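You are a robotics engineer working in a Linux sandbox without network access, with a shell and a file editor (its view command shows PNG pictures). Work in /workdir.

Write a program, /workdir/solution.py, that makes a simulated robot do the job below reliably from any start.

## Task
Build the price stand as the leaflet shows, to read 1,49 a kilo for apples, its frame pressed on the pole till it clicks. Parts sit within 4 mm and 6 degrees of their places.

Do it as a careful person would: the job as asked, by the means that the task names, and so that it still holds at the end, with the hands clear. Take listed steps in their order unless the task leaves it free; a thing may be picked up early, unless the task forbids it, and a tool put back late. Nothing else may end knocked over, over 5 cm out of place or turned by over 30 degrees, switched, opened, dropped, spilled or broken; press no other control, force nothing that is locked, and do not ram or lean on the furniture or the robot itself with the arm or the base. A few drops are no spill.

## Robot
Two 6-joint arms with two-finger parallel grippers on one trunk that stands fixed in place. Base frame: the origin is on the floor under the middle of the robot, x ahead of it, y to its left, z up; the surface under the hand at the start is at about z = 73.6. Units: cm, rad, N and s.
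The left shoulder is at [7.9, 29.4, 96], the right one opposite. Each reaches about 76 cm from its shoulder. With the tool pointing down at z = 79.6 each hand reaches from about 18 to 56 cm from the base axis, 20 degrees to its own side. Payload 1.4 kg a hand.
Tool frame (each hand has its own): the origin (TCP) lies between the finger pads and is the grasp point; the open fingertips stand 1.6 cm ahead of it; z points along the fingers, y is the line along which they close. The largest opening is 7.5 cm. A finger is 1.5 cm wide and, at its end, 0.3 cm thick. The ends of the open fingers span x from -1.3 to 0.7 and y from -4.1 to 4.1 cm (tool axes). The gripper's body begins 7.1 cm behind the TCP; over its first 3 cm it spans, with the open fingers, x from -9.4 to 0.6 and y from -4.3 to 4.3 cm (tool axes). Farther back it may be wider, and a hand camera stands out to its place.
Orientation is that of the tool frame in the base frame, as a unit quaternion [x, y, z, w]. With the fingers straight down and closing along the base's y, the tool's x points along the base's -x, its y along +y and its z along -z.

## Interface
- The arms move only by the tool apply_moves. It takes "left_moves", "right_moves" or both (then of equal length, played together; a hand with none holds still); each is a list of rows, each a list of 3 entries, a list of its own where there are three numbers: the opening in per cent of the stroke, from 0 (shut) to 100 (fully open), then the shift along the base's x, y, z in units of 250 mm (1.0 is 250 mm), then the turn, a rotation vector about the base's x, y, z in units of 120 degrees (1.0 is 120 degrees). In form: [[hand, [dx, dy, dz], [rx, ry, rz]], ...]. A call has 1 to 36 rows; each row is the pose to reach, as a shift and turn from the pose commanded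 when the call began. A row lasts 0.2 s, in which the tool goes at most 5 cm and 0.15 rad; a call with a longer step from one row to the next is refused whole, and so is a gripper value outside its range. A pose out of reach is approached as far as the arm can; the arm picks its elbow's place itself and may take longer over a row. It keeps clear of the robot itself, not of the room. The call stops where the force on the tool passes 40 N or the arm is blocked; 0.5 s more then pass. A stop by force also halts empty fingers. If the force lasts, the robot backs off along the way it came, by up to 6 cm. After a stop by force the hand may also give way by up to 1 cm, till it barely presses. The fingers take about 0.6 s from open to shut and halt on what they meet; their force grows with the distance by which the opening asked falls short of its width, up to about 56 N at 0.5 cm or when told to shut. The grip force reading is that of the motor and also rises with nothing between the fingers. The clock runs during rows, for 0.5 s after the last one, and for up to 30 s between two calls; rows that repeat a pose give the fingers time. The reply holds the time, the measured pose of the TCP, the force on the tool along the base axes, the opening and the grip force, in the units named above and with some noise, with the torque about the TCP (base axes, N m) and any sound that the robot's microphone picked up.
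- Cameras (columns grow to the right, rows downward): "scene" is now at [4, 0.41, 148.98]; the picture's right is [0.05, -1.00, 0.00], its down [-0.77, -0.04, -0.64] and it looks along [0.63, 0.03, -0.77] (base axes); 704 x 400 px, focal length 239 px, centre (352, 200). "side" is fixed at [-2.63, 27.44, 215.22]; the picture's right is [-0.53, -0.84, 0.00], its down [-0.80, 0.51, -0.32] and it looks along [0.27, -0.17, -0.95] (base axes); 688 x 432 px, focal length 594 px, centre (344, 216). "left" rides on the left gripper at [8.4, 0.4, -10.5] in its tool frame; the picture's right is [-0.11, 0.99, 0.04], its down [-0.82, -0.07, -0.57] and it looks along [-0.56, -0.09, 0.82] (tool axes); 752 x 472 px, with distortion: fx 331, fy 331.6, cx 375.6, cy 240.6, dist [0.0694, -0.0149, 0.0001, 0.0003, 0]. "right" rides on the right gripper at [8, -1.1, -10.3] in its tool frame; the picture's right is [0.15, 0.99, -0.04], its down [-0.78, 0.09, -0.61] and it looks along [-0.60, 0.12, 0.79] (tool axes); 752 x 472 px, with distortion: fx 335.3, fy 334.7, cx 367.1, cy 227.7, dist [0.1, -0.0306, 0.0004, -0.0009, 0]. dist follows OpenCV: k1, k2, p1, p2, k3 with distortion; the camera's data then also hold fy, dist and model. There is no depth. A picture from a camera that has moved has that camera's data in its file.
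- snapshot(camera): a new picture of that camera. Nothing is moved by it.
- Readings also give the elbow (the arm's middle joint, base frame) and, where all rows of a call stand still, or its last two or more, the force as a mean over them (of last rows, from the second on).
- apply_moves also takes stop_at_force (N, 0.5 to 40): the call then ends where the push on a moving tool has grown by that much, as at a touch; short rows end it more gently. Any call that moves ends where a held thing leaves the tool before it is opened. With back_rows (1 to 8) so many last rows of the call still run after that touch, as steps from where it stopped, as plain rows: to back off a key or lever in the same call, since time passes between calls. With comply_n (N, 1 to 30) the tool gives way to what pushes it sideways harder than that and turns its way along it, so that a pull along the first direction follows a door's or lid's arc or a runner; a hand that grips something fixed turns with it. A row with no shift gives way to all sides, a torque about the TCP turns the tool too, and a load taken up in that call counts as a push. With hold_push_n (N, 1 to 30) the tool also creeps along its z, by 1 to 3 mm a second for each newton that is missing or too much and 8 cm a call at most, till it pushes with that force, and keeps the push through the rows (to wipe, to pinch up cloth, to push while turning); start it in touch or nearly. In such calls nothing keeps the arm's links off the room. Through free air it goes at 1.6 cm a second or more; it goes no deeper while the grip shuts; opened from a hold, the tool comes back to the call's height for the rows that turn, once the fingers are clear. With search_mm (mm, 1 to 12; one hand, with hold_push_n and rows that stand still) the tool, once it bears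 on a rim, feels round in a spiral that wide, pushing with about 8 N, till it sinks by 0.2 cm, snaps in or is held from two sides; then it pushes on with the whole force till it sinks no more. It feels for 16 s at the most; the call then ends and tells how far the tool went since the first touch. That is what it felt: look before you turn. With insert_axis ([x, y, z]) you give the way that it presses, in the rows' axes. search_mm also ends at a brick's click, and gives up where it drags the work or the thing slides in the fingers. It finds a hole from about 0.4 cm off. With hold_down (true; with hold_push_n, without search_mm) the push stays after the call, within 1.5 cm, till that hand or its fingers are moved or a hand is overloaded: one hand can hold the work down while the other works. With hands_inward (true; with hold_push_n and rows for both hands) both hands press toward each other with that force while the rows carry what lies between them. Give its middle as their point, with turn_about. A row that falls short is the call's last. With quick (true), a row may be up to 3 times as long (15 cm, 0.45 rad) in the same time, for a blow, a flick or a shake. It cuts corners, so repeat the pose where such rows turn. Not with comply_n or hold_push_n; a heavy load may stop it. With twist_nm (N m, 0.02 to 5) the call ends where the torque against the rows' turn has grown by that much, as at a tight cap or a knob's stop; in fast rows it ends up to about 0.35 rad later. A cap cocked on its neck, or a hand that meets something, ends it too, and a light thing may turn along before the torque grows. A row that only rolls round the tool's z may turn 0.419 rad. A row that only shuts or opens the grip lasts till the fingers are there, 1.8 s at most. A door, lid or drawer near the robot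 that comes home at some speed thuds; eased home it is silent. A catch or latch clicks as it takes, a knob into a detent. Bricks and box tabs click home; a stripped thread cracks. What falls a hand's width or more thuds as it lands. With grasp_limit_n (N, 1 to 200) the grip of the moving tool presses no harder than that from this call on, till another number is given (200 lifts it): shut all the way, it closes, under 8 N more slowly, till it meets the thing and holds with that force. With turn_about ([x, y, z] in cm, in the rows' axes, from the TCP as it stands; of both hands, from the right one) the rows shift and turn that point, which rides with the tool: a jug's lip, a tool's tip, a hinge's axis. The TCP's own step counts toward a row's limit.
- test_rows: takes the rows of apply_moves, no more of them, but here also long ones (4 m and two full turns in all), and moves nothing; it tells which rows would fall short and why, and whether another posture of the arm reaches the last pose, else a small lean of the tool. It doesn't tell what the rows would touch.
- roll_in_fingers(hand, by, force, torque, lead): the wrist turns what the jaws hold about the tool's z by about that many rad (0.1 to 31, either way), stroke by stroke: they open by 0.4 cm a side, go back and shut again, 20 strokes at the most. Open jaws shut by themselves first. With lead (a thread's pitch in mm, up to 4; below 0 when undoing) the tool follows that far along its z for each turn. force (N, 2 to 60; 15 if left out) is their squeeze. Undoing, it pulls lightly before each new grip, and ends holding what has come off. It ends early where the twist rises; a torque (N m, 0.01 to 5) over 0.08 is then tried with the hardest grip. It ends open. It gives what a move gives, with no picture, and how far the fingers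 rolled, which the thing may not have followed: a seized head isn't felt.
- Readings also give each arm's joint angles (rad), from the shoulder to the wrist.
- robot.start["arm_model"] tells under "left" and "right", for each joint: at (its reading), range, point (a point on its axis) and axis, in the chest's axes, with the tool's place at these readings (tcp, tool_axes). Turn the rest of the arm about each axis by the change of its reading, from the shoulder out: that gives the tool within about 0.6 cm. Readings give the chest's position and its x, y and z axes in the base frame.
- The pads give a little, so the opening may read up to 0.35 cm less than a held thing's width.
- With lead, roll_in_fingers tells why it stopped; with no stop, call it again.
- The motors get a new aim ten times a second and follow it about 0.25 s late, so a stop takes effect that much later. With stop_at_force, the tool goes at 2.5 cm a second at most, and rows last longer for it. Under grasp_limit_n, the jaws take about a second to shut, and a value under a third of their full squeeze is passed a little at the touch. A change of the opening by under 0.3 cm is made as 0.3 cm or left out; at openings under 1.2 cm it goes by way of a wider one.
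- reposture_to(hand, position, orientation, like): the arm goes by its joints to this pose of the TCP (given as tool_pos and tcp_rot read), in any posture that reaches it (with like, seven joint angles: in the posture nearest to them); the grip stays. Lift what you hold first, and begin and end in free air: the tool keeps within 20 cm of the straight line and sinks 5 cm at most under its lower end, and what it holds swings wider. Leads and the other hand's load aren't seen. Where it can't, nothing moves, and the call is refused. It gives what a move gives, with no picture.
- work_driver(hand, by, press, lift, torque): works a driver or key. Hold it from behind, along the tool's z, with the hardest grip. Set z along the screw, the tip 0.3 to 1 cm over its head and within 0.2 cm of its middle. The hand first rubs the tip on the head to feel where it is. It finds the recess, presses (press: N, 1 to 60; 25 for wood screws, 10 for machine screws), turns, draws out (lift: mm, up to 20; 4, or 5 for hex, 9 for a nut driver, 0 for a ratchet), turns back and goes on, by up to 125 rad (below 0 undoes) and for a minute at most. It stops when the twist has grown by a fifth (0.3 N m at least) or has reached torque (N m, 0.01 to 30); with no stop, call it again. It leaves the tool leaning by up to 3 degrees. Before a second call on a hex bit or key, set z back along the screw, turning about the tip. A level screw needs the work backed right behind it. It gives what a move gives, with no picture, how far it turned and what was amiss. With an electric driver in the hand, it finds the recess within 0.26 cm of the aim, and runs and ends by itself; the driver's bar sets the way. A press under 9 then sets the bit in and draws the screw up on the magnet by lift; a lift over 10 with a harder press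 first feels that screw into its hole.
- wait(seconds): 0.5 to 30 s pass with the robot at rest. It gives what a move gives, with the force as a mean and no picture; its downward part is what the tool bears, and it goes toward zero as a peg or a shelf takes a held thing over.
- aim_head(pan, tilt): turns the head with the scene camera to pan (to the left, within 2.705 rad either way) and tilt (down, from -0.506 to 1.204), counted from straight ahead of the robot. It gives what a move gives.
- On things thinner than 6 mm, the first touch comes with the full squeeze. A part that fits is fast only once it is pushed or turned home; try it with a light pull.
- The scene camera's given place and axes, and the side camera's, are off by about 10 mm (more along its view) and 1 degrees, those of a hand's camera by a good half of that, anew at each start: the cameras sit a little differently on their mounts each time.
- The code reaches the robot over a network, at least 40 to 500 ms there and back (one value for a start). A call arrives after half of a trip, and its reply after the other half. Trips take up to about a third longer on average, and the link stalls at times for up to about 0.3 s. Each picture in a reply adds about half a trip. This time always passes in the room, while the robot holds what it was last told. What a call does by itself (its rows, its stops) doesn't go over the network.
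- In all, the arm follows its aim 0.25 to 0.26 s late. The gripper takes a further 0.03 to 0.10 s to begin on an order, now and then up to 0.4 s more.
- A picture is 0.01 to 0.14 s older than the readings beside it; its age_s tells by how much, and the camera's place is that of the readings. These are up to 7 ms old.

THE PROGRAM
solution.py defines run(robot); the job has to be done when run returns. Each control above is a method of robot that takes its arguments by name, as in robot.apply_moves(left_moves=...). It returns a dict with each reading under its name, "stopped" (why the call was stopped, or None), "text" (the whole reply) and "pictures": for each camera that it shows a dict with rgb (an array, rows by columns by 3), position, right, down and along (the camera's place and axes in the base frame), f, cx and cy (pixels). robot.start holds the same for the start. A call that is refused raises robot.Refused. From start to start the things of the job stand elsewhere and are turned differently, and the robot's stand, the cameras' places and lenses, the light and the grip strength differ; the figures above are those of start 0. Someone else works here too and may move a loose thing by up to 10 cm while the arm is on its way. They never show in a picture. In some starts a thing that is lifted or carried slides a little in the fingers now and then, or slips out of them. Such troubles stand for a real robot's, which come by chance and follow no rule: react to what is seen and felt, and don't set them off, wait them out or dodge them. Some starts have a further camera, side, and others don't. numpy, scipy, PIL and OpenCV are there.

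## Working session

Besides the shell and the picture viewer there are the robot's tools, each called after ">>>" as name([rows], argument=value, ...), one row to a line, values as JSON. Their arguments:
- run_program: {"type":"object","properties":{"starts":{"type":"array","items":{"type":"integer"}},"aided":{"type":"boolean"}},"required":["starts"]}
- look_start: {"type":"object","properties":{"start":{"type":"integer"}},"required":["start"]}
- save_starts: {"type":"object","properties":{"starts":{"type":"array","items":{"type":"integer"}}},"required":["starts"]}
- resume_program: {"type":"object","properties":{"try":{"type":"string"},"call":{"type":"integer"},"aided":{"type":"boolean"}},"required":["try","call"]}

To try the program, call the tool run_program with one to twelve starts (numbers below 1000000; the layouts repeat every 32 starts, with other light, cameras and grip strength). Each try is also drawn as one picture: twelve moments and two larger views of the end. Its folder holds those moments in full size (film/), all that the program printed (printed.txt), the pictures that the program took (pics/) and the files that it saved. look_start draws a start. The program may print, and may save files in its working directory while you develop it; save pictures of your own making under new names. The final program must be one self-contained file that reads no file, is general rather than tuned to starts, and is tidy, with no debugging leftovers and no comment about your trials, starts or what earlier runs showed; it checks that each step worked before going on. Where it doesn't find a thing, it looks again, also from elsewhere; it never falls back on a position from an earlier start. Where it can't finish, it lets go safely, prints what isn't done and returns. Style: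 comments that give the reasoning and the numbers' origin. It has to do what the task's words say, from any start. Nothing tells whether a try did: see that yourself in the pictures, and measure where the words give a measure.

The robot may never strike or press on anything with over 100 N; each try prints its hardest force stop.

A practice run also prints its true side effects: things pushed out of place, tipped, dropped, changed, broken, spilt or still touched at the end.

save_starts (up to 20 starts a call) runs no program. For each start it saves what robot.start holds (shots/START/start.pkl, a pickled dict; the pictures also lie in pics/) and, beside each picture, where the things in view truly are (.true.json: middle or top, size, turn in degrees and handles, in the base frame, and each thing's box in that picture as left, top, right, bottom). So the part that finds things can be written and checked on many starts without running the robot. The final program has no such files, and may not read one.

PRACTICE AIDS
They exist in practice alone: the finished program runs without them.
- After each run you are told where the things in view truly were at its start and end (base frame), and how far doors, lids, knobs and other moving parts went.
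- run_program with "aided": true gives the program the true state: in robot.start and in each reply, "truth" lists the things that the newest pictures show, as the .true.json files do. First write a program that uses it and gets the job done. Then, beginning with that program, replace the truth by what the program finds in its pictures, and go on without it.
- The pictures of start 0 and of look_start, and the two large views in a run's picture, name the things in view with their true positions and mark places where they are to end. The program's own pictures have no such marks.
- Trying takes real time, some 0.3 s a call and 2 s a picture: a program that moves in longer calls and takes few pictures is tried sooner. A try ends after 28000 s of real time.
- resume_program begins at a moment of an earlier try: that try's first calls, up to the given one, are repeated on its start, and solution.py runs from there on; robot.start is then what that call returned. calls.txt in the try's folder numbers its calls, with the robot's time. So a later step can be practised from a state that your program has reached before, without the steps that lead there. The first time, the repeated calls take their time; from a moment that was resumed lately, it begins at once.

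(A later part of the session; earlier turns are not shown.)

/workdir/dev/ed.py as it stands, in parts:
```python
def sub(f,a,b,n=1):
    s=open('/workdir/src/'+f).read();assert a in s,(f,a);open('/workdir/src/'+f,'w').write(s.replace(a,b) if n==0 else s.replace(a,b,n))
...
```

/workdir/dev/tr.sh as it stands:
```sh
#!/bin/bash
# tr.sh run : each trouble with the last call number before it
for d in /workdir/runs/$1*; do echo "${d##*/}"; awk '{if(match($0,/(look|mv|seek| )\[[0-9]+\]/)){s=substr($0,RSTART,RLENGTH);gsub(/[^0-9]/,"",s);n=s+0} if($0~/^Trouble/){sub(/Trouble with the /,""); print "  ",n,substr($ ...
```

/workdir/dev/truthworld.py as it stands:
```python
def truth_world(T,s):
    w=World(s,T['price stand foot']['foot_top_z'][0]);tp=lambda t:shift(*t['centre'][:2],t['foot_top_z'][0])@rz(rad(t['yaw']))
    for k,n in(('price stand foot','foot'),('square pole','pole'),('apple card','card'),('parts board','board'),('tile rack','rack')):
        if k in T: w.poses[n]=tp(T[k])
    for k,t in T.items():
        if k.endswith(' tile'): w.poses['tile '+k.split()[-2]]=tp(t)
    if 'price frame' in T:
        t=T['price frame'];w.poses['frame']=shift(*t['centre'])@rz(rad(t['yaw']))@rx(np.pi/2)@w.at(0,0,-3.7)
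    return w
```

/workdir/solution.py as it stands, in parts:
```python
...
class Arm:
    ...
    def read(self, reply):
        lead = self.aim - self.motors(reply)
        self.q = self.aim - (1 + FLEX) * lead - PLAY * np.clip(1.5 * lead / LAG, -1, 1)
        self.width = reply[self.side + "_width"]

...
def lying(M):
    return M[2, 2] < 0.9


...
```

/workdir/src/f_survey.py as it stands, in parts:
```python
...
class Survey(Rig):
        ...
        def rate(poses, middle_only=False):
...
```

```bash
cd /workdir; cat src/f_survey.py
```

```text
# ------------------------------------------------------------ finding things

def ramp(x, a, b):
    return np.clip((x - a) / (b - a), 0, 1)


def tints(view, camera, table):
    """Soft masks of the things' colours. They are judged by log ratios against
    the table's own colour, which cancels the light's and the camera's cast."""
    x, y = grid(range(22, 60, 2), range(-44, 45, 2))
    local = apply(inv(camera), np.c_[x, y, np.full(len(x), table)])
    pixels = view.project(local[local[:, 2] > 1])
    colours = np.array(sorted(view.sample(view.rgb, pixels[None, view.usable(pixels)])[0].astype(float), key=sum))
    # Things and fingers cover up to half of these points, and all are darker.
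    top = np.median(colours[int(0.6 * len(colours)):], axis=0)
    r, g, b = np.log((cv2.GaussianBlur(view.rgb, (0, 0), 0.8) + 4.0) / (top + 4)).astype(np.float32).transpose(2, 0, 1)
    light, neutral = (r + g + b) / 3, ramp(np.maximum(abs(r - g), g - b), 0.25, 0.12)
    return {"dark": neutral * ramp(light, -0.35, -0.6), "pale": neutral * ramp(light, -0.9, -0.6),
            "grey": neutral * ramp(b - r, 0.04, 0.11) * ramp(light, -0.7, -0.45),
            "wood": ramp(r - b, 0.1, 0.22) * ramp(r - g, -0.1, 0),
            "yellow": ramp((r - b) * (1 + 0.6 * ramp(g, -0.2, -0.05)), 0.55, 0.85),      # paler where the light falls on it
            "green": ramp(g - r, 0.08, 0.2) * ramp(g - b, -0.1, 0), "red": r - g, "light": light,
            "print": ramp(cv2.GaussianBlur(neutral * abs(light - cv2.GaussianBlur(light, (0, 0), 3)), (0, 0), 5), 0.02, 0.08)}


def find_brink(view, camera, table):
    """The table's near edge as x at y = 0 and a slope: the farthest line along most
    of which the top gives way to something darker, be it the robot's platform."""
    light, y = tints(view, camera, table)["light"], np.arange(-30, 31)
    lines = np.transpose(grid(np.arange(15, 40, 0.25), np.arange(-0.25, 0.25, 0.01)))
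    x = lines[:, :1] + lines[:, 1:] * y
    top, beyond = (view.sample(light, view.project(apply(inv(camera), shift(x + dx, y, table)[..., :3, 3]))) for dx in (0.6, -0.3))
    share = np.mean((top > -0.25) & (beyond < top - 0.1), axis=1)
    return lines[np.argmax(share + 0.3 * lines[:, 0] * (share > min(0.65, 0.8 * share.max())))]


# What a thing shows from afar: one or two rectangles as tint, middle and half sides.
PATCHES = {
    "foot": [("dark", (0, 0, 0.8), (6.5, 6.5, 0))],
    "board": [("wood", (0, 0, 1), (13.5, 6, 0)), ("green", (*CARD_HOLDER, 8), (9, 0, 4))],
    "rack": [("wood", (0, 0, 1), (10.5, 6, 0)), *[("yellow", (*slot, 4.9), (2, 0, 1.9)) for slot in SLOTS]],
    "leaflet": [("print", (0, 0, 14), (21, 0, 14))],
    "frame": [("grey", (0, 0, 4.7), (9.45, 0, 2.7)), ("grey", (0, 0, 1), (1, 0, 1))],
    "pole": [("dark", (0, 0, 7.8), (0.5, 0, 0.8)), ("pale", (0, 0, 4.5), (0.7, 0, 2.5))],
    "tile": [("yellow", (0, 0, 2.9), (2, 0, 2.9))],
    "card": [("green", (0, 0, 6.25), (9, 0, 6.25))],
}
# How it can rest: its turns about x and its own z in degrees, and its origin's height.
STANCES = {"foot": [(0, 0, 0)], "board": [(0, 0, 0)], "rack": [(0, 0, 0)], "leaflet": [(-19, 0, 0)],
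           "frame": [(90, 0, 1.3), (-90, 0, 1.3)], "pole": [(0, 0, 0), (90, 0, 0.7)],
           "tile": [(0, 0, 0), (90, 0, 0.2)], "card": [(0, 0, 0), (90, 0, 0.2)]}
# A tile that was dropped may also lean on a slot's wall or stand on its side.
FALLEN = [(65, 0, 0.2), (90, 32, 1.2), (90, 90, 2)]
# Where to look first for the parts that have a holder.
HOLDERS = {"card": ("board", CARD_HOLDER), "pole": ("board", POLE_HOLDER),
           **{f"tile {k + 1}": ("rack", slot) for k, slot in enumerate(SLOTS)}}
# Into how many equal turns about z its shape falls.
SYMMETRY = {"foot": 4, "pole": 4, "rack": 2, "tile": 2, "card": 2}
# The tiles' red figures as far as they show above the rack, in cells of 2.5 by 3 mm.
FIGURES = dict(zip(("one", "four", "nine", "kilo", "six", "seven"), np.reshape([c == "#" for c in "".join("""
    .......... .......... .......... .......... .......... ..........
    ...##..... ...#####.. ...####... ....##.... ..######.. .########.
    .####..... ...#####.. ..######.. ...###.... ..#######. .########.
    .####..... ...#####.. .###..###. ...###.... .###..###. .....####.
    ..###..... ..######.. .###..###. ....##.... .###...... .....###..
    ..###..... ..##.###.. .###..###. .......... .###...... .....###..
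    ..###..... ..##.###.. .###..###. .......... .#######.. ....###...
    ..###..... .###.###.. .########. .......... .########. ....###...
    ..###..... .##..###.. ..#######. ..#....... .###..###. ...####...
    ..###..... .##..###.. ......###. ..##.###.. .###..###. ...###....
    ..###..... .########. ......###. ..##.###.. .###..###. ...###....
    ..###..##. .########. .###..###. ..##.#.#.. ..##..##.. ..####....
    """.split())], (12, 6, 10)).swapaxes(0, 1).reshape(6, -1)))
ANYWHERE = 62, (48, 0)      # radius and middle of the table's part within reach


class Survey(Rig):
    """Finding things by their colours first and then by their edges."""

    def paint(self, fit, v, name):
        """A function that rates poses of a thing by the colours in a view. Where
        known things or the fingers may hide it, the colour counts half."""
        world, view, camera = self.world, fit.views[v], fit.poses[v]
        masks, kind = tints(view, camera, world.table), kind_of(name)
        covered, taken = 1 - view.free, np.zeros_like(view.free)
        corners = [(taken, apply(arm.tool, piece * [1, s, 1])) for arm in self.arms if arm.side == v
                   for piece in finger_corners(arm.width) + [HAND_CORNERS] for s in (1, -1)]
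        for other in set(world.poses) - {name}:
            alike = PATCHES[kind_of(other)][0][0] == PATCHES[kind][0][0] or other == "leaflet"
            corners += [(taken if alike else covered, apply(world.poses[other], np.transpose(grid(*box.reshape(3, 2)))))
                        for box in np.array(BOXES[kind_of(other)])[:, :6] * world.size(other)]
        for image, points in corners:
            cv2.fillConvexPoly(image, cv2.convexHull(view.project(apply(inv(camera), points)).astype(np.int32)), 1)

        def look_up(mask, poses, points):
            pixels = view.project(apply(inv(camera) @ poses, points * world.size(name)))
            x, y = np.moveaxis(np.clip(pixels + 0.5, 0, [view.width - 1, view.height - 1]).astype(int), -1, 0)
            return mask[y, x].mean(-1)

        def rate(poses, middle_only=False):
            scores = []
            for tint, middle, half in PATCHES[kind]:
                plain = masks[tint] * (1 - taken) * view.free
                if middle_only:
                    return look_up(plain, poses, middle + np.transpose(grid(*[np.unique([-h, 0, h]) * 0.6 for h in half])))
                steps = np.transpose(grid(*[np.linspace(-1, 1, 5 if h > 2 or not scores else 3) if h else [0] for h in half]))
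                rim = steps[abs(steps).max(1) == 1] * (half + min(0.3 + 0.1 * max(half), 1.3) * np.ones(3))
                scores.append(look_up(np.maximum(plain, 0.5 * (covered | taken)), poses, middle + 0.85 * steps * half)
                              - 0.6 * look_up(plain, poses, middle + rim))
            return 0.6 * scores[0] + 0.4 * np.mean(scores[1:] or scores, axis=0)

        return rate

    def guesses(self, fit, v, name, around, radius):
        """The likeliest distinct poses of a thing within a radius, by colour."""
        world, kind, rate = self.world, kind_of(name), self.paint(fit, v, name)
        step = 0.4 if kind in ("pole", "tile") else 1
        x, y = grid(*[np.arange(c - radius, c + radius, step) for c in around[:2]])
        spots = shift(x, y, world.table)[(self.inland(np.c_[x, y][:, None]) > -2) & (np.hypot(x - around[0], y - around[1]) < radius)]
        if len(STANCES[kind]) > 1:
            spots[:, 2, 3] = world.ground(spots[:, :3, 3])
        chosen, corners = [], np.transpose(grid(*world.hull(name)[0].reshape(3, 2))) + UP
        for angle, roll, height in STANCES[kind] + FALLEN * (kind == "tile" and name in JOINTS):
            stance = world.at(0, 0, height) @ rx(rad(angle)) @ rz(rad(roll))
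            stance = shift(*-apply(stance, world.size(name) * vec(*PATCHES[kind][0][1]))[:2], 0) @ stance
            share = rate(spots @ rz(-np.pi / 2) @ stance, True)
            likely = spots[np.argsort(-share)[:np.clip(np.sum(share > 0.2), 1, 1500)]]
            yaws = rad(np.arange(0, 360 / (SYMMETRY.get(kind, 1) if angle == 0 else 1), 7.5))
            yaws = yaws[np.sin(yaws) < -0.5] if kind == "leaflet" else yaws     # it is read from the front
            poses = (likely[:, None] @ rz(yaws) @ stance).reshape(-1, 4, 4)
            score, points = rate(poses), apply(poses, corners)
            if kind == "pole" and angle:    # its shaft may have the table's colour, so edges have to tell how it lies
                best, shape = np.argsort(-score)[:4000], world.shape(name)
                score[best] += fit.views[v].support(inv(fit.poses[v]) @ poses[best], shape.points, shape.tangents).mean(1)
            for _ in range(6 // len(STANCES[kind])):
                i = np.argmax(score)
                chosen.append(poses[i])
                score[norm(points - points[i], axis=2).max(1) < 4 * step] = 0
        if kind == "frame":     # it can only stand on the board's peg
            chosen += list(world.poses["board"] @ world.at(*PEG, 1) @ QUARTERS[::2])
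        return chosen, rate

    def seek(self, views, v, name, radius, around=None):
        """Looks for a thing by its colour in one of the views and fits its edges in
        all of them. A thing that is found is put into the world."""
        world, kind, found = self.world, kind_of(name), []
        fit = self.scene([], views, without=world.family(name), margin=0.1)
        guesses, rate = self.guesses(fit, v, name, world.middle(name) if around is None else around, radius)
        rates = [rate] + [self.paint(fit, "scene", name) for other in views if v != other == "scene"]
        before = world.poses.get(name)
        for M in guesses + [before] * (before is not None):
            if rate(M[None])[0] < 0.3:
                continue
            twins = M @ rz(2 * np.pi * np.arange(4) / SYMMETRY.get(kind, 1))
            M, fit.ties = twins[np.argmin(apart(twins, rz(-np.pi / 2) if before is None else before)[1])], []
            fit.add_body(name, world.shape(name), M)
            for rider in world.family(name)[1:]:
                fit.add_body(rider, world.shape(rider), M @ inv(before) @ world.poses[rider], on=name)
            fit.tie("base", name, (1, 0.5, 1, 0.07, 0.12, 0.07) if lying(M) else (1, 1, 0.1, 0.02, 0.02, 0.15))
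            for camera in views:
                fit.tie("base", camera, READING / 50)
            fit.solve((4, 3, 2))
            M = best_of(fit, [{}] + [{name: other} for other in self.alternatives(fit, name, 2)], (3, 2)).poses[name]
            colour, (edges, count) = np.mean([rate(M[None])[0] for rate in rates]), fit.quality()
            self.note(name, M, colour, edges)
            shows = max(rate(M[None], True)[0] for rate in rates) > 0.15
            if shows and colour > 0.3 and edges > 0.2 and colour + edges > 0.8:
                # Edges tell less if few show or if they are seen from afar, but the frame
                # has many. And most likely a part is still where it was thought to be.
                trust = (2 if kind == "frame" else 0.7 if v == "scene" else 1.5) * count / (count + 10)
                moved = 0 if before is None or name in PLATES else np.minimum(apart(M, before), 1).sum()
                found.append((colour + trust * edges - 0.12 * moved, M))
        if found:
            # One view tells the distance poorly, but nothing lies under the table.
            M = max(found, key=FIRST)[1]
            sight, sunk = (fit.poses[v] - M)[:3, 3], world.table - world.balls(name, M, 0)[:, 2].min()
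            world.settle(name, shift(*max(sunk - 0.1, 0) * sight / sight[2]) @ M if lying(M) else M)
        return bool(found)

    def note(self, *a):
        pass

    def overview(self, pan=0.1):
        """A picture of the whole table from the head."""
        self.robot.aim_head(pan=pan, tilt=0.95)
        picture = self.robot.snapshot(camera="scene")["pictures"]["scene"]
        self.head = camera_pose(picture)
        return {"scene": View(picture)}

    def merge(self, views, names):
        """Fits things and cameras together. Pictures leave the size and the place
        of the whole open; those follow from where the cameras and the table
        should be."""
        for _ in range(4):
            old, fit = self.world, self.scene(names, views).solve((5, 3, 2))
            read = {"scene": self.head, **{arm.side: forward(arm.side, arm.q) @ arm.mount for arm in self.arms}}
            rows = [vec(0, 0, 1, old.table, TABLE) / 0.6, vec(0, 0, 0, 1, 1) / 0.06]
            for v in views:
                rows += list(np.c_[np.eye(3), fit.poses[v][:3, 3], read[v][:3, 3]] / (1.5 if v == "scene" else vec([0.8], [0.8], [0.4])))
            *offset, growth = np.linalg.lstsq(np.array(rows)[:, :4], np.array(rows)[:, 4], rcond=None)[0]
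            poses = {n: pose(M[:3, :3], growth * M[:3, 3] + offset) for n, M in fit.poses.items()}
            self.world = World(old.scale * growth, growth * old.table + offset[2], old.poses, old.rests)
            self.world.update({name: poses[name] for name in names})
            self.head_error = inv(self.head) @ poses["scene"]
            for arm in self.arms:
                if arm.side in views:
                    arm.seen_at(poses[arm.side], True)

    def close_up(self, name, spot, direction):
        """A picture of the spot where a part is sought, by the nearer hand that gets
        there, from about that direction. The plates show where its camera truly is."""
        for arm in sorted(self.arms, key=lambda arm: norm(SHOULDER[arm.side] - spot)):
            self.park(arm.other)
            if self.face(arm, spot + 3 * np.r_[np.eye(3), -np.eye(3)[:2]], lambda u: 3 * u @ unit(direction), (20, 25, 30), [name]):
                self.sees([arm], PLATES)
                return {arm.side: arm.view}, arm.side
        raise Trouble("no hand gets to look there")

    def figure(self, views, v, name):
        """Reads a tile or the card and turns its pose the right way round. Gives
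        the figure, "apples" or "back", or None where the view is too poor."""
        world, view, camera = self.world, views[v], self.scene([], views).poses[v]
        masks = {"any": 1, **tints(view, camera, world.table)}
        squarely = unit(world.middle(name) - camera[:3, 3]) @ world.poses[name][:3, 1]
        M = world.poses[name] @ rz(np.pi * (squarely < 0))
        ways = [M] + [M @ turn([0, np.pi, 0], world.shape(name).middle)] * int(lying(M))     # lying, it has no up

        def on_face(way, x, z):
            return apply(way, np.stack(np.atleast_2d(x, 0 * x - 0.2, z), axis=-1) * world.scale)

        def sample(tint, way, x, z):
            return view.sample(masks[tint] * view.free, view.project(apply(inv(camera), on_face(way, x, z))))

        if abs(squarely) < 0.25:
            return None
        if name == "card":
            # The front is green between the apples and the words, the back white.
            strip = grid(np.arange(-8, 8.5), np.arange(7, 12.1, 0.5))
            shows = np.mean(sample("any", M, *strip) * ~world.hidden(camera[:3, 3], on_face(M, *strip)[0], [name]))
            green = sample("green", M, *strip).mean() / max(shows, 0.4)
            label = "apples" if green > 0.3 else "back" if green < 0.1 and shows > 0.4 else None
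        else:
            z, x = grid(5.15 - 0.3 * np.arange(12), 0.25 * np.arange(-4.5, 5))
            dx, dz = grid(*[np.linspace(-0.3, 0.3, 7)] * 2)
            reds = [sample("red", way, x + dx[:, None], z + dz[:, None]) for way in ways]
            # Print varies by over 0.15, and the right figure correlates by over 0.8.
            # A back only has a small dark mark near its top.
            if np.median(reds[0].std(1)) < 0.08:
                least, spot = 0, grid(np.arange(-1, 1, 0.1), np.arange(3.6, 5.2, 0.1))
                readings = [(np.ptp(sample("light", way, *spot)), "back", k) for k, way in enumerate(ways)]
            else:
                # A nine that has fallen is not to be taken for the six.
                least, readings = 0.72, [(np.corrcoef(cells, red)[0, 1:].max(), label, k) for k, red in enumerate(reds)
                                         for label, cells in FIGURES.items() if (label, name) != ("six", "tile nine") or not lying(M)]
            (second, _, _), (best, label, k) = sorted([(-1, "", 0)] + readings)[-2:]
            plain = np.mean([sample(tint, M, x, z) for tint in ("yellow", "wood")]) > 0.72     # a gleam pales it
            if best < max(least, second + 0.1) or not (plain or best > 0.85 and label != "back"):
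                return None
            M = ways[k]
        world.poses[name] = M @ rz(np.pi * (label == "back"))
        return label

    def read_tiles(self, views, v):
        """Names the tiles after their figures. One that is turned away is looked
        at from behind, unless it is the only one left."""
        world = self.world
        labels = {name: None for name in world.poses if kind_of(name) == "tile"}
        for attempt in range(6):
            for name in labels:
                if labels[name] not in FIGURES:
                    labels[name] = self.figure(views, v, name) or labels[name]
            twice = {label for label in FIGURES if list(labels.values()).count(label) > 1}
            labels = {name: None if label in twice else label for name, label in labels.items()}
            unread = sorted((name for name in labels if labels[name] not in FIGURES), key=lambda n: world.middle(n)[0])
            left = set(FIGURES) - set(labels.values())
            if len(left) == len(unread) == 1 and labels[unread[0]]:
                labels[unread.pop()] = left.pop()
            if not unread or not any("tile " + label in JOINTS for label in left):
                break
            name = unread[attempt % len(unread)]
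            views, v = self.close_up(name, world.middle(name) + 2 * UP, world.poses[name][:3, :3] @ [self.rng.normal(0, 0.2), -1, 0.6])
            self.seek(views, v, name, 3)
        for name, label in labels.items():
            if label in FIGURES:
                world.poses["tile " + label], world.rests["tile " + label] = world.poses.pop(name), world.rests.pop(name)
        for name in set(JOINTS) - set(world.poses) - {"frame"}:
            raise Trouble(f"the {name} can't be told from the others")

    def find(self, name, spot):
        """Looks for a part round a spot with the hands, from a new side each time.
        A tile is only taken for the right one by its figure, unless it lies on it."""
        world, direction = self.world, vec(-0.7, 0, 1)
        for attempt in range(1, 6):
            views, v = self.close_up(name, spot, direction)
            direction = apply(rz(2.0 * attempt), [-0.7, 0, 1])
            if not self.seek(views, v, name, 16, spot):
                continue
            if kind_of(name) not in ("tile", "card") or name not in JOINTS:
                return
            label, M = self.figure(views, v, name), world.poses[name]
            if f"tile {label}" == name or label == "apples" or label == "back" and (name == "card" or lying(M)):
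                return
            if label in FIGURES:
                world.settle("tile " + label, M)
            elif attempt % 2:
                spot, direction = world.middle(name), 0.6 * UP - M[:3, 1] if abs(M[2, 1]) < 0.6 else direction + 2 * UP
        raise Trouble(f"the {name} can't be found")

    def survey(self, attempt):
        """Finds everything: roughly from the head, then closely with both hands."""
        self.world, self.head_error = World(1.0, TABLE), np.eye(4)
        for arm in self.arms:
            arm.forget()
            self.park(arm)
            self.calibrate(arm)
        views = self.overview(0.1 + 0.25 * attempt * (-1) ** attempt)
        self.find_plates(views)
        for name in ("leaflet", "frame"):
            self.seek(views, "scene", name, *ANYWHERE)
        eyes = dict(zip(sorted(("board", "rack"), key=lambda n: -self.world.middle(n)[1]), self.arms))
        for plate, arm in eyes.items():
            M = self.world.poses[plate]
            front = unit(UP - M[:3, 1] * np.sign(M[0, 1]))
            if not self.face(arm, apply(M, np.transpose(grid([-7, 7], [-4, 4], [4.5]))), lambda u: 3 * u @ front,
                             (29, 33), self.world.poses):
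                raise Trouble(f"no hand gets to look at the {plate}")
            self.look([arm], [plate], [plate])
            views[arm.side] = arm.view
        self.find_parts(views, eyes)
        self.brink = find_brink(views["scene"], self.head @ self.head_error, self.world.table)

    def find_plates(self, views):
        """Finds the foot, the board and the rack in the head's picture. The foot's
        plain outline gives the things' size first. The parts are put into their
        holders, as a first guess."""
        for name in PLATES:
            if not self.seek(views, "scene", name, *ANYWHERE):
                raise Trouble(f"the {name} can't be found")
            if name == "foot":
                self.merge(views, [name])
            for part, (plate, spot) in HOLDERS.items():
                if plate == name:
                    self.world.settle(part, self.world.poses[plate] @ self.world.at(*spot, 1))
            self.seek(views, "scene", name, 5)
        self.merge(views, list(self.world.poses))

    def find_parts(self, views, eyes):
        """Finds the parts in the head's picture and in those of the hand that looks
        at their plate, and tells their fronts from their backs."""
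        others, head = [name for name in ("leaflet", "frame") if name in self.world.poses], self.head @ self.head_error
        self.merge(views, PLATES)
        for name in others:
            self.world.move(name, self.head @ self.head_error @ inv(head) @ self.world.poses[name])
            self.seek(views, "scene", name, 6)
        for name, (plate, _) in HOLDERS.items():
            if not any(self.seek(views, eyes[plate].side, name, radius) for radius in (3.5 if plate == "rack" else 7, 16)):
                self.find(name, self.world.middle(name))
        if not self.figure(views, eyes["board"].side, "card"):
            self.find("card", self.world.middle("card"))
        self.read_tiles(views, eyes["rack"].side)
        if "frame" not in others:       # only the card can hide it from the head
            self.find("frame", self.world.middle("card") + [10, 0, 0])
```

```bash
cd /workdir; python3 - <<'E'
exec(open('/workdir/dev/ed.py').read())
sub('f_survey.py','''            shows = max(rate(M[None], True)[0] for rate in rates) > 0.15
''','''            # The frame on its peg stands before the card, and only its edges tell it from that.
            shows = max(rate(M[None], True)[0] for rate in rates) > 0.15 or kind == "frame" and not lying(M) and edges > 0.55
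''')
E
cat dev/x_peg.py; dev/build.sh dev/harness.py dev/x_peg.py dev/quiet.py; wc -l solution.py
```

```text
def run(robot):
    P=Proxy(robot);g=Job(P);g.step('survey',0)
    company,joint,seats,press=World.company,JOINTS['frame'],Job.seats,Arm.press
    World.company=lambda s,n: company(s,'board' if n=='foot' else n)
    JOINTS['frame']=Joint('board',(*PEG,1),1.6,SPIRAL)
    Job.seats=lambda s,n: s.world.at(*PEG,1)@QUARTERS[:1]
    Arm.press=lambda s,f: setattr(s,'heard','snap')
    for k in range(3):
        try: g.step('frame',k);break
        except Trouble as t: print('Trouble with the x:',t)
    World.company,JOINTS['frame'],Job.seats,Arm.press=company,joint,seats,press
    g.withdraw()
    for a in g.arms: a.grip(STROKE);a.reset(P.rep)
    pics={s:P.snapshot(camera=s)['pictures'][s] for s in ('left','right')}
    P.start={**P.wait(seconds=0.5),'pictures':pics}
    h=Job(P)
    for a,b in zip(h.arms,g.arms): a.aim=b.aim;a.read(P.start)
    h.build();print('calls',P.n)
2570 solution.py
2570 solution.py
```

>>> run_program(starts=[649,642,650], aided=true)

```text
start 649: the program ran to its end; ended at 1059 s after 388 calls; force stops 0; side effects: none; picture: runs/080_start649/film.png
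truly, at the start (base frame, cm): price stand foot middle [34.2, -5.5, 75.6], turned 93.0 degrees; square pole middle [47.0, 8.9, 79.3], turned 15.0 degrees; figure one tile middle [37.5, -37.9, 77.9], turned -69.0 degrees; figure four tile middle [44.7, -35.2, 77.9], turned -69.0 degrees; figure nine tile middle [32.5, -24.5, 77.9], turned -69.0 degrees; kilo tile middle [39.7, -21.8, 77.9], turned -69.0 degrees; apple card middle [48.4, 23.7, 81.2], turned -78.0 degrees; price frame middle [35.2, 20.2, 75.8], turned -32.0 degrees; figure seven tile middle [35.0, -31.2, 77.9], turned -69.0 degrees; figure six tile middle [42.2, -28.5, 77.9], turned -69.0 degrees; tile rack middle [38.6, -29.8, 75.4], turned -69.0 degrees; parts board middle [44.7, 19.9, 75.7], turned -78.0 degrees
truly, at the end (base frame, cm): price stand foot middle [31.0, -2.5, 75.6], turned -134.0 degrees; square pole middle [31.0, -2.5, 79.1], turned -44.0 degrees; figure one tile middle [25.7, 1.8, 87.5], turned -43.0 degrees; figure four tile middle [29.0, -1.3, 87.5], turned -43.0 degrees; figure nine tile middle [32.3, -4.4, 87.5], turned -43.0 degrees; kilo tile middle [35.6, -7.6, 87.5], turned -43.0 degrees; apple card middle [31.3, -2.3, 90.8], turned -43.0 degrees; price frame middle [31.0, -2.5, 85.5], turned -43.0 degrees; figure seven tile middle [35.1, -31.1, 77.9], turned -70.0 degrees; figure six tile middle [42.3, -28.5, 77.9], turned -70.0 degrees; tile rack middle [38.7, -29.8, 75.4], turned -70.0 degrees

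start 642: the program ran to its end; ended at 998 s after 402 calls; force stops 0; side effects: none; picture: runs/080_start642/film.png
truly, at the start (base frame, cm): price stand foot middle [39.6, 0.3, 74.8], turned 159.0 degrees; square pole middle [46.9, 14.8, 78.5], turned 0.0 degrees; figure one tile middle [50.6, -28.0, 77.1], turned -54.0 degrees; figure four tile middle [57.1, -23.2, 77.1], turned -54.0 degrees; figure nine tile middle [42.1, -16.2, 77.1], turned -54.0 degrees; kilo tile middle [48.6, -11.5, 77.1], turned -54.0 degrees; apple card middle [49.5, 29.5, 80.5], turned -85.0 degrees; price frame middle [37.5, 33.6, 75.1], turned 15.0 degrees; figure seven tile middle [46.3, -22.1, 77.1], turned -54.0 degrees; figure six tile middle [52.9, -17.4, 77.1], turned -54.0 degrees; tile rack middle [49.5, -19.8, 74.6], turned -54.0 degrees; parts board middle [45.9, 26.1, 74.9], turned -85.0 degrees
truly, at the end (base frame, cm): price stand foot middle [31.5, 0.5, 74.8], turned 66.0 degrees; square pole middle [31.5, 0.5, 78.3], turned -24.0 degrees; figure one tile middle [24.9, 2.8, 86.8], turned -23.0 degrees; figure four tile middle [29.1, 1.0, 86.8], turned -23.0 degrees; figure nine tile middle [33.3, -0.9, 86.8], turned -23.0 degrees; kilo tile middle [37.6, -2.8, 86.8], turned -23.0 degrees; apple card middle [31.6, 0.7, 90.1], turned -23.0 degrees; price frame middle [31.5, 0.5, 84.8], turned -23.0 degrees

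start 650: the program ran to its end; ended at 1085 s after 417 calls; force stops 0; side effects: none; picture: runs/080_start650/film.png
truly, at the start (base frame, cm): price stand foot middle [58.2, 8.3, 76.2], turned 134.0 degrees; square pole middle [47.2, 24.1, 80.1], turned -110.0 degrees; figure one tile middle [43.9, -26.1, 78.6], turned -79.0 degrees; figure four tile middle [51.8, -24.6, 78.6], turned -79.0 degrees; figure nine tile middle [41.1, -11.5, 78.6], turned -79.0 degrees; kilo tile middle [49.3, -9.9, 78.6], turned -79.0 degrees; apple card middle [55.3, 37.4, 82.1], turned -104.0 degrees; price frame middle [34.9, 24.9, 75.7], turned -108.0 degrees; parts board middle [50.0, 35.5, 76.3], turned -104.0 degrees; figure seven tile middle [42.5, -18.8, 78.6], turned -79.0 degrees; figure six tile middle [50.7, -17.2, 78.6], turned -79.0 degrees; tile rack middle [46.5, -18.0, 76.0], turned -79.0 degrees
truly, at the end (base frame, cm): price stand foot middle [31.8, 3.0, 76.2], turned 85.0 degrees; square pole middle [31.7, 3.0, 79.9], turned 175.0 degrees; figure one tile middle [24.6, 3.1, 88.6], turned -5.0 degrees; figure four tile middle [29.3, 2.7, 88.6], turned -5.0 degrees; figure nine tile middle [34.0, 2.3, 88.6], turned -5.0 degrees; kilo tile middle [38.8, 1.9, 88.6], turned -5.0 degrees; apple card middle [31.8, 3.4, 92.1], turned -5.0 degrees; price frame middle [31.7, 3.0, 86.5], turned -5.0 degrees; parts board middle [50.1, 35.5, 76.3], turned -104.0 degrees
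```

```bash
cd /workdir; dev/tr.sh 080 | cut -c1-200 | head -30; rm -rf dev/src_080; cp -r src dev/src_080; python3 dev/final.py; wc solution.py; cat dev/final.py; sed -n 1,470p solution.py
```

```text
080_start642
   117 foot: the foot can't be seen where expected
080_start649
080_start650
2414 lines
  2414  17182 132034 solution.py
# the clean solution.py: the sources without the development notes
import glob,re,py_compile
s=''.join(open(f).read() for f in sorted(glob.glob('/workdir/src/*.py')))
s=s.replace('    def note(self, *a):\n        pass\n\n','')
s=''.join(l for l in s.splitlines(True) if not re.match(r'\s*self\.(note\(|last, self\.shares)',l))
s=re.sub(r'\n{4,}','\n\n\n',s).rstrip('\n')+'\n'
assert 'note(' not in s and 'self.last' not in s
open('/workdir/solution.py','w').write(s);py_compile.compile('/workdir/solution.py',doraise=True);print(s.count('\n'),'lines')
"""Builds the price stand: foot, pole, frame, the tiles "1," "4" "9" "per kilo", apple card.

The arms are soft and their readings some millimetres off, while the fits have half
a millimetre of play. So nothing is done by the readings alone:
- Things are found by colour. Then box models of them are fitted to the edges in
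  the pictures, together with the cameras' true places.
- Grasps, changes of hands and the place to build at are chosen by cost from many
  candidates, with a model of both arms and of the room that the things leave.
- A part is aimed by sight, with the idle hand looking on, and finds its opening by
  touch. The frame is pressed till the click is heard.
- Each step is checked in a picture. After a trouble the arms stand back, the things
  are found anew and the step is tried again.
"""
import collections
import contextlib
import functools
import itertools
import operator

import cv2
import numpy as np
from scipy.spatial import ConvexHull
from scipy.spatial.transform import Rotation

# ------------------------------------------------------------------ geometry
# Lengths are in cm, angles in rad, and a pose is a 4 x 4 matrix. Most helpers
# take whole stacks of them, since the planners try many at once.

rad = np.radians
norm = np.linalg.norm
UP = np.array([0.0, 0.0, 1.0])
FIRST = operator.itemgetter(0)


def vec(*x):
    return np.array(x, float)


def unit(v):
    return np.asarray(v, float) / np.maximum(norm(v, axis=-1, keepdims=True), 1e-12)


def wrap(a, period=2 * np.pi):
    return (a + period / 2) % period - period / 2


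def pose(R=np.eye(3), p=(0, 0, 0)):
    M = np.zeros(np.broadcast_shapes(np.shape(R)[:-2], np.shape(p)[:-1]) + (4, 4))
    M[..., :3, :3], M[..., :3, 3], M[..., 3, 3] = R, p, 1
    return M


def shift(x, y, z):
    return pose(p=np.stack(np.broadcast_arrays(x, y, z), axis=-1))


def spin(axis, angle):
    c, s, i, j = np.cos(angle), np.sin(angle), (axis + 1) % 3, (axis + 2) % 3
    M = np.tile(np.eye(4), np.shape(angle) + (1, 1))
    M[..., i, i], M[..., j, j], M[..., j, i], M[..., i, j] = c, c, s, -s
    return M


def rx(angle):
    return spin(0, angle)


def ry(angle):
    return spin(1, angle)


def rz(angle):
    return spin(2, angle)


def turn(v, about=(0, 0, 0)):
    """The turn by a rotation vector about a point."""
    R = cv2.Rodrigues(np.asarray(v, float))[0]
    return pose(R, about - R @ about)


def inv(M):
    R = np.swapaxes(M[..., :3, :3], -1, -2)
    return pose(R, -(R @ M[..., :3, 3:])[..., 0])


def apply(M, points):
    """Points carried by a pose; a stack of poses gives a stack of point lists."""
    moved = np.asarray(points, float) @ np.swapaxes(M[..., :3, :3], -1, -2)
    return moved + (M[..., None, :3, 3] if M.ndim > 2 else M[:3, 3])


def twist(M):
    """Shift and rotation vector of a pose as six numbers."""
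    return np.concatenate([M[..., :3, 3], Rotation.from_matrix(M[..., :3, :3]).as_rotvec()], axis=-1)


def untwist(x):
    return pose(turn(x[3:])[:3, :3], x[:3])


def apart(A, B):
    """Distance and angle between two poses."""
    x = twist(inv(A) @ B)
    return norm(x[..., :3], axis=-1), norm(x[..., 3:], axis=-1)


def straight(A, B, step=1.0):
    """Poses on the straight way from A to B, about `step` apart, without A."""
    distance, angle = apart(A, B)
    n = int(max(distance, 25 * angle) / step) + 1
    return np.array([A @ untwist(twist(inv(A) @ B) * k / n) for k in range(1, n + 1)])


def yaw_of(M):
    return np.arctan2(M[..., 1, 0], M[..., 0, 0])


def grid(*axes):
    """Every combination of the values, as one array for each axis."""
    return [a.ravel().astype(float) for a in np.meshgrid(*axes, indexing="ij")]


def adjoint(M):
    """Carries a small shift and turn from M's axes into those of its parent."""
    A = np.zeros((6, 6))
    A[:3, :3] = A[3:, 3:] = M[:3, :3]
    A[:3, 3:] = np.cross(M[:3, 3], M[:3, :3].T).T
    return A


# ------------------------------------------------------------------ the arms
# Link lengths and joint ranges are those of robot.start["arm_model"], counted
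# from the upright arm: base turn, shoulder, elbow, wrist pitch, yaw and roll.

SHOULDER = {"left": vec(6, 30, 96), "right": vec(6, -30, 96)}
UPPER, FORE, CRANK = 26.4, np.hypot(6, 24.5), np.arctan2(6, 24.5)
WRIST, TCP = 7.4, vec(4.4, 0, 16.63)
LOWEST = vec(-2.0, -1.536, CRANK + 0.2, -1.536, -1.536, -2.059)
HIGHEST = vec(2.0, 2.059, 3.054, 1.536, 1.536, 2.059)
STROKE = 7.5
DOWN, QUARTERS = ry(np.pi), rz(np.arange(4) * np.pi / 2)
# Each joint is a spring with dry friction: it rests about LAG short of its aim,
# and cannot step less than STICK. SPRING is its stiffness in N cm per rad.
LAG = vec(0.01, 0.031, 0.021, 0.025, 0.021, 0.016)
STICK = 0.004
SPRING = vec(8000, 8000, 8000, 1000, 1000, 1000)
# The readings are the motors'. By the cameras, a link trails its motor by FLEX of
# the motor's own lag, and by PLAY where gravity doesn't take the backlash up.
FLEX, PLAY = 0.07, vec(0.0025, 0, 0, 0.001, 0.0015, 0.0015)
# What the readings may be off by, at the tool; measured against the cameras.
READING = vec(0.6, 0.6, 0.6, 0.04, 0.04, 0.04)
# Most of that stems from fixed offsets, about this large, of the six joints, the
# tool and the arm's foot. SCATTER is the rest, which changes with the posture.
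OFFSETS = np.r_[0.01, 0.01, 0.01, 0.02, 0.02, 0.02, READING / 4, 0.4, 0.4, 0.4]
SCATTER = vec(0.3, 0.3, 0.3, 0.008, 0.008, 0.008)


class Trouble(Exception):
    """A step did not work; the text tells why."""


def links(side, q):
    """Poses of upper arm, forearm, wrist link and tool."""
    a, b, c, d, e, f = np.moveaxis(q, -1, 0)
    upper = shift(*SHOULDER[side]) @ rz(a) @ shift(2, 0, 0) @ ry(b)
    fore = upper @ shift(0, 0, UPPER) @ ry(c)
    wrist = fore @ shift(-6, 0, 24.5) @ ry(d)
    return upper, fore, wrist, wrist @ shift(0, 0, WRIST) @ rx(e) @ rz(f) @ shift(*TCP)


def forward(side, q):
    return links(side, q)[3]


def inverse(side, M, offsets=0, least_bend=0):
    """Joint angles for a tool pose, and their slack: how far they stay from the
    joints' ends and from the stretched arm, in cm of the tool's way."""
    x, y, z = np.moveaxis(M[..., :3, 3] - M[..., :3, :3] @ TCP - SHOULDER[side], -1, 0)
    a = np.arctan2(y, x)
    N = rz(-a) @ M
    pitch = np.arctan2(N[..., 0, 2], N[..., 2, 2]) % (2 * np.pi)
    out, up = np.hypot(x, y) - 2 - WRIST * np.sin(pitch), z - WRIST * np.cos(pitch)
    bend = np.arccos(np.clip((out ** 2 + up ** 2 - UPPER ** 2 - FORE ** 2) / (2 * UPPER * FORE), -1, np.cos(least_bend)))
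    b = np.arctan2(out, up) - np.arctan2(FORE * np.sin(bend), UPPER + FORE * np.cos(bend))
    q = np.stack([a, b, bend + CRANK, pitch - b - bend - CRANK, -np.arcsin(np.clip(N[..., 1, 2], -1, 1)),
                  np.arctan2(N[..., 1, 0], N[..., 1, 1])], axis=-1) - offsets
    room = 20 * (np.minimum(q - LOWEST, HIGHEST - q) - LAG)
    room[..., 2] = np.minimum(UPPER + FORE - 0.3 - np.hypot(out, up), 20 * (HIGHEST[2] - q[..., 2]))
    return q, room.min(-1)


def friction(q):
    """The shoulder's friction grows with the arm's leverage on it."""
    return vec(1, 0.65 + 0.63 * max(np.sin(q[1]), -0.2), 1, 1, 1, 1)


def finger_corners(width):
    """One finger as two convex pieces, measured in the hand camera's pictures:
    x, thickness behind the pad and z in the tool's axes."""
    waist = [[0.76, 0, -1.4], [0.76, 0.62, -1.4], [-2.9, 0, -1.4], [-2.9, 0.4, -1.4]]
    tip = [[x, y, 1.57] for x in (-0.55, 0.55) for y in (0, 0.28)] + [[-1.8, 0, 0.15], [-1.8, 0.3, 0.15]]
    root = [[0.92, 2.1, -5.1], [0.8, 2.4, -7], [0.8, 0, -7], [-6.6, 0, -7], [-6.6, 1.5, -7]]
    return [np.array(piece + waist) + [0, width / 2, 0] for piece in (tip, root)]


# Balls (x, y, z, radius) that cover the links, sized from the head camera's
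# pictures with up to 1 cm to spare. A finger's y counts from its pad.
SHOULDER_BALL = [[2, 0, 0, 5.8]]
LINK_BALLS = [[[0, 0, 13, 5], [0, 0, 20, 5.5]],
              [[-2, 0, 0, 7.5], [-6, 0, 7, 5.5], [-6, 0, 13, 5], [-6, 0, 19, 5]],
              [[0, 0, 0, 5.5], [0, 0, WRIST, 5], [-4.3, 0, WRIST, 5.2]]]
BODY_BALLS = [[-4.4, 0, -13, 4.5]] + [[x, y, -9.6, 3.2] for x in (-1.8, -7) for y in (-2, 2)]
FINGER_BALLS = [[0.3, 0.1, 1.35, 0.27], [-0.35, 0.1, 1.35, 0.27], [0.3, 0.15, 0.5, 0.35], [-1.1, 0.1, 0.5, 0.35],
                [0.3, 0.25, -0.6, 0.4], [-0.9, 0.2, -0.6, 0.4], [-2, 0.2, -0.6, 0.4],
                [0.3, 0.45, -2, 0.55], [-1.2, 0.4, -2, 0.55], [-2.7, 0.4, -2, 0.55], [-4, 0.5, -2, 0.55],
                [0, 0.8, -3.6, 0.85], [-1.7, 0.7, -3.6, 0.85], [-3.5, 0.6, -3.6, 0.85], [-5.5, 0.8, -3.6, 0.85],
                [-0.4, 1.3, -5.7, 1.3], [-2.8, 1.2, -5.7, 1.3], [-5, 1.1, -5.7, 1.3], [-7.5, 1.1, -5.7, 1.2],
                [-0.8, 1.2, -8, 1.7], [-4.2, 1.2, -8, 1.7], [-7.5, 1.2, -8, 1.7]]


def placed(M, balls):
    balls = np.asarray(balls, float)
    centres = apply(M, balls[:, :3])
    return np.concatenate([centres, np.broadcast_to(balls[:, 3:], centres.shape[:-1] + (1,))], axis=-1)


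class Arm:
    """One arm: what it was told, where it reads to be and where it truly is."""

    def __init__(self, robot, side):
        self.robot, self.side = robot, side
        self.aim, self.opening = self.motors(robot.start), STROKE
        self.read(robot.start)
        self.lag = np.array([-LAG, LAG])    # for moving down and up; learned as it goes
        self.mount = self.given_mount = inv(forward(side, self.q)) @ camera_pose(robot.start["pictures"][side])
        self.forget()
        self.held, self.in_hand = None, None    # a part's name, and its pose in the tool's axes
        self.grasp = None                   # the tool's planned pose in that part's axes
        self.firm = None                    # the opening at which it was gripped
        self.load = 0                       # that part's weight, N
        self.setbacks = 0                   # the troubles since it was gripped
        self.view = None                    # its camera's last picture
        self.other = None                   # the other arm
        self.heard = ""                     # the sounds during its moves since the last grasp

    def forget(self):
        """Takes the readings for true again."""
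        self.foot, self.offsets = np.eye(4), np.zeros(6)
        self.error = self.usual = np.eye(4)     # the tool's own offset, in this posture and on the whole
        self.checked = None                     # the read pose at which the true one was last seen
        self.sightings = []                     # joint angles, and what they told of the offsets

    def snapshot(self):
        self.view = View(self.robot.snapshot(camera=self.side)["pictures"][self.side])
        return self.view

    def motors(self, reply):
        R = Rotation.from_quat(reply[self.side + "_tcp_rot"]).as_matrix()
        return inverse(self.side, pose(R, reply[self.side + "_tool_pos"]))[0]

    def read(self, reply):
        lead = self.aim - self.motors(reply)
        self.q = self.aim - (1 + FLEX) * lead - PLAY * np.clip(1.5 * lead / LAG, -1, 1)
        self.width = reply[self.side + "_width"]

    def true(self, q):
        return self.foot @ forward(self.side, q + self.offsets) @ self.error

    @property
    def tool(self):
        return self.true(self.q)

    @property
    def camera(self):
        return self.tool @ self.mount

    @property
    def doubt(self):
        """How much of the readings' error may be new since it was last seen."""
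        if self.checked is None:
            return 2.0      # at first the things' places are as unsure
        distance, angle = apart(self.checked, forward(self.side, self.q))
        return min(0.2 + distance / 25 + angle / 0.8, 1.0)

    def seen_at(self, camera, checked):
        """Notes where pictures put the hand's camera. If that was checked against
        other things, the fixed offsets are fitted anew to all postures so far."""
        tool, read = camera @ inv(self.mount), forward(self.side, self.q)
        if checked:
            joints = twist(inv(read) @ forward(self.side, self.q + 1e-4 * np.eye(6))).T / 1e-4
            rows = np.c_[np.c_[joints, np.eye(6), adjoint(inv(read))[:, :3]] * OFFSETS, twist(inv(read) @ tool)]
            self.sightings = [s for s in self.sightings if norm(s[0] - self.q) > 0.3] + [(self.q, rows / SCATTER[:, None])]
            rows = np.vstack([rows for _, rows in self.sightings] + [np.eye(15, 16)])
            fitted = OFFSETS * np.linalg.lstsq(rows[:, :-1], rows[:, -1], rcond=None)[0]
            self.offsets, self.usual, self.foot, self.checked = fitted[:6], untwist(fitted[6:12]), shift(*fitted[12:]), read
        self.error = inv(self.foot @ forward(self.side, self.q + self.offsets)) @ tool

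    def squared(self):
        """The held part's pose in the tool, put flat between the pads."""
        off = inv(self.in_hand @ self.grasp)
        return inv(self.grasp @ shift(off[0, 3], 0, off[2, 3]) @ ry(np.arctan2(off[0, 2], off[2, 2])))

    def joints(self, tool):
        """The elbow stays a little bent, so the tool falls short of a pose too far out."""
        return inverse(self.side, inv(self.foot) @ tool @ inv(self.error), self.offsets, (LOWEST + LAG + self.offsets)[2] - CRANK)

    def hand(self, tool, width, load=()):
        """The hand's balls at a tool pose, with those of a load in the tool's axes."""
        lens = apply(self.mount, [0, 0, -0.8])
        parts = [placed(tool, [*BODY_BALLS, [*lens, 2.6], [*(lens + [0, 0, -10]) / 2, 1.5], *load])]
        parts += [placed(tool @ shift(0, s * width / 2, 0), np.array(FINGER_BALLS) * [1, s, 1, 1]) for s in (1, -1)]
        return np.concatenate(parts, axis=-2)

    def balls(self, q, width, load=()):
        """Nine balls for the links, seven for the hand's body, then the rest."""
        *arm, tool = (self.foot @ M for M in links(self.side, q + self.offsets))
        parts = [placed(M, balls) for M, balls in zip(arm, LINK_BALLS)]
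        return np.concatenate(parts + [self.hand(tool @ self.error, width, load)], axis=-2)

    def send(self, aims):
        """Plays joint aims as rows, split where they would be too long."""
        aims = np.clip(aims, LOWEST + 0.003, HIGHEST - 0.003)
        while len(aims):
            rows = [self.aim]
            for aim in aims:
                distance, angle = apart(forward(self.side, rows[-1]), forward(self.side, aim))
                rows += list(np.linspace(rows[-1], aim, int(max(distance / 4.2, angle / 0.13)) + 2)[1:])
            start, goals = forward(self.side, self.aim), forward(self.side, np.array(rows[1:37]))
            shifts, turns = (goals - start)[:, :3, 3] / 25, twist(goals @ inv(start))[:, 3:] / rad(120)
            moves = [[100 * self.opening / STROKE, s.tolist(), t.tolist()] for s, t in zip(shifts, turns)]
            reply = self.robot.apply_moves(**{self.side + "_moves": moves})
            self.aim, aims = rows[:37][-1], rows[37:]
            self.heard += str(reply.get("heard", ""))
            self.read(reply)
            if reply["stopped"] or "out of reach" in reply["text"] or reply[self.side + "_joint angles"][3] < CRANK:
                short = reply["stopped"] or np.abs(self.aim - self.q).max() > 0.2
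                self.reset(reply)
                self.other.reset(reply)
                if short:
                    raise Trouble(f"the {self.side} arm was stopped ({reply['stopped'] or 'out of reach'})")

    def reset(self, reply):
        """A stop, or a row that falls short, changes the poses from which both
        arms' rows count. So the present pose is commanded outright. An elbow that
        is bent the wrong way only comes back by way of the straight arm."""
        aims = [np.clip(self.motors(reply), LOWEST + 0.01, HIGHEST - 0.01)]
        if reply[self.side + "_joint angles"][3] < CRANK:
            base, shoulder, _, *wrist = aims[0]
            aims = [vec(base, shoulder - 0.1, CRANK + bend, *wrist) for bend in (0, 0.25)]
        for self.aim in aims:
            M = forward(self.side, self.aim)
            with contextlib.suppress(self.robot.Refused):
                reply = self.robot.reposture_to(hand=self.side, position=M[:3, 3].tolist(), like=reply[self.side + "_joint angles"],
                                                orientation=Rotation.from_matrix(M[:3, :3]).as_quat().tolist())
        self.read(reply)

    def bend(self, q, force):
        """How far the aims must lead for the tool to push upward with that force."""
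        levers = (forward(self.side, q + 1e-4 * np.eye(6)) - forward(self.side, q))[:, 2, 3] / 1e-4
        return (1 + FLEX) * force * levers / SPRING

    def skid(self):
        """Which way the held part's lower end slides for each cm that the arm is
        sent on after that has touched down, since the wrist gives most."""
        way = ((self.true(self.q + self.bend(self.q, 0.1)) - self.tool) @ self.in_hand)[:3, 3]
        return way / way[2] - UP

    def follow(self, path, free=True):
        """Takes the joints along a path. Each aim leads by its joint's lag, and a
        joint with next to nothing to do is left stuck. A move through free air
        shows the lags anew."""
        aims, at, way = [], self.q.copy(), np.zeros(6, int)
        lag = self.lag * friction(at)
        lead = np.clip(self.aim - at - self.bend(at, self.load), *(0.7 * lag + 0.3 * lag[::-1]))
        for q in path:
            moves = np.abs(q - at) > 0.75 * STICK
            rising = (q > at).astype(int)
            extra = 0.2 * (2 * rising - 1) * np.abs(self.bend(q, self.load))    # a load adds friction
            lead = np.where(moves, self.lag[rising, range(6)] * friction(q) + extra, lead)
            if not aims:    # take up the slack first, so that all joints start together
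                aims.append(at + 0.8 * lead + self.bend(at, self.load))
            at, way = np.where(moves, q, at), np.where(moves, 2 * rising - 1, way)
            aims.append(at + lead + self.bend(q, self.load))
        self.send(aims + aims[-1:])
        if free and apart(forward(self.side, self.q), forward(self.side, at))[0] > 3:
            raise Trouble(f"the {self.side} arm didn't get where it was sent")
        if free and self.load < 3:
            for j in np.flatnonzero(way):
                self.lag[int(way[j] > 0), j] += 0.25 * np.clip(at[j] - self.q[j], -0.015, 0.015)
            self.lag = np.clip(self.lag, [-1.7 * LAG, 0.4 * LAG], [-0.4 * LAG, 1.7 * LAG])

    def press(self, force):
        """Pushes straight down with that force and lets up again."""
        bend, lag = self.bend(self.q, -force), self.lag * friction(self.q)
        lead = np.where(np.abs(bend) > STICK, lag[(bend > 0).astype(int), range(6)], lag.mean(0))
        self.send([self.q + lead + share * bend for share in (0, 0.25, 0.5, 0.75, 1, 1, 1, 1, 0.5)]
                  + [self.q + lag.mean(0)] * 2)

    def travel(self, corners):
        """Goes straight in joint space from corner to corner, easing in and out."""
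        path = []
        for a, b in zip([self.q] + corners, corners):
            poses = forward(self.side, np.linspace(a, b, 9))
            distance, angle = apart(poses[:-1], poses[1:])
            n = int(np.maximum(distance / 2.5, angle / 0.09).sum()) + 2
            path += [a + (b - a) * (1 - np.cos(np.pi * k / n)) / 2 for k in range(1, n + 1)]
        self.follow(path)
        if self.doubt > 0.9:
            self.error = self.usual

    def trace(self, corners, step, free=False):
        """Moves the true tool along straight lines from pose to pose. It pauses at
        each, since the trailing joints would cut the corner."""
        path, slack = self.joints(np.array([M for a, b in zip([self.tool] + corners, corners)
                                            for M in [*straight(a, b, step), b, b, b]][:-3]))
        if slack[-1] < -0.8:
            raise Trouble(f"the {self.side} hand can't reach that far")
        self.follow(path, free)

    def line(self, *corners, step=1.0):
        """Straight moves through free air."""
        self.trace(list(corners), step, free=True)

    def settle(self, tool, tolerance, at=np.eye(4)):
        """Brings the tool within a tolerance: three lengths and three angles, of
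        the pose `at` that rides on it. Stuck joints stay put exactly, so each try
        moves only the set of joints that promises the least miss, counting 2 mrad
        of scatter for every joint that moves."""
        for _ in range(5):
            back = inv(self.tool @ at)
            miss = twist(back @ tool @ at) / tolerance
            if norm(miss) < 1:
                return
            J = (twist(back @ self.true(self.q + 1e-4 * np.eye(6)) @ at) / tolerance).T / 1e-4
            options = [(miss @ miss, np.zeros(6))]
            for chosen in map(np.array, itertools.product((False, True), repeat=6)):
                step = np.zeros(6)
                step[chosen] = np.linalg.lstsq(J[:, chosen], miss, rcond=None)[0]
                inside = (self.q + step > LOWEST + LAG) & (self.q + step < HIGHEST - LAG)
                if np.all((np.abs(step) > STICK)[chosen]) and np.all(inside[chosen]):
                    options.append((np.sum((J @ step - miss) ** 2) + np.sum((0.002 * J[:, chosen]) ** 2), step))
            step = min(options, key=FIRST)[1]
            if not step.any():
                return
            before, goal = self.tool, self.true(self.q + step)
            self.follow([self.q + step])
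            if apart(before, goal)[0] > 0.6 + 3 * apart(before, self.tool)[0]:      # something is in the way
                return

    def grip(self, opening):
        self.opening = float(np.clip(opening, 0, STROKE))
        self.follow([self.q])
        self.send([self.aim])       # the fingers may begin late; a row that is theirs alone waits for them


def camera_pose(picture):
    U, _, V = np.linalg.svd(np.stack([picture[k] for k in ("right", "down", "along")], axis=1))
    return pose(U @ V, picture["position"])


# ------------------------------------------------------------- edge fitting

class Shape:
    """A rigid thing made of boxes (x0, x1, y0, y1, z0, z1, rounding), with
    points along the edges that the boxes really form together."""

    def __init__(self, boxes, scale=1.0, step=0.4):
        boxes = np.array(boxes, float) * scale
        self.lo, self.hi = boxes[:, 0:6:2], boxes[:, 1:6:2]
```

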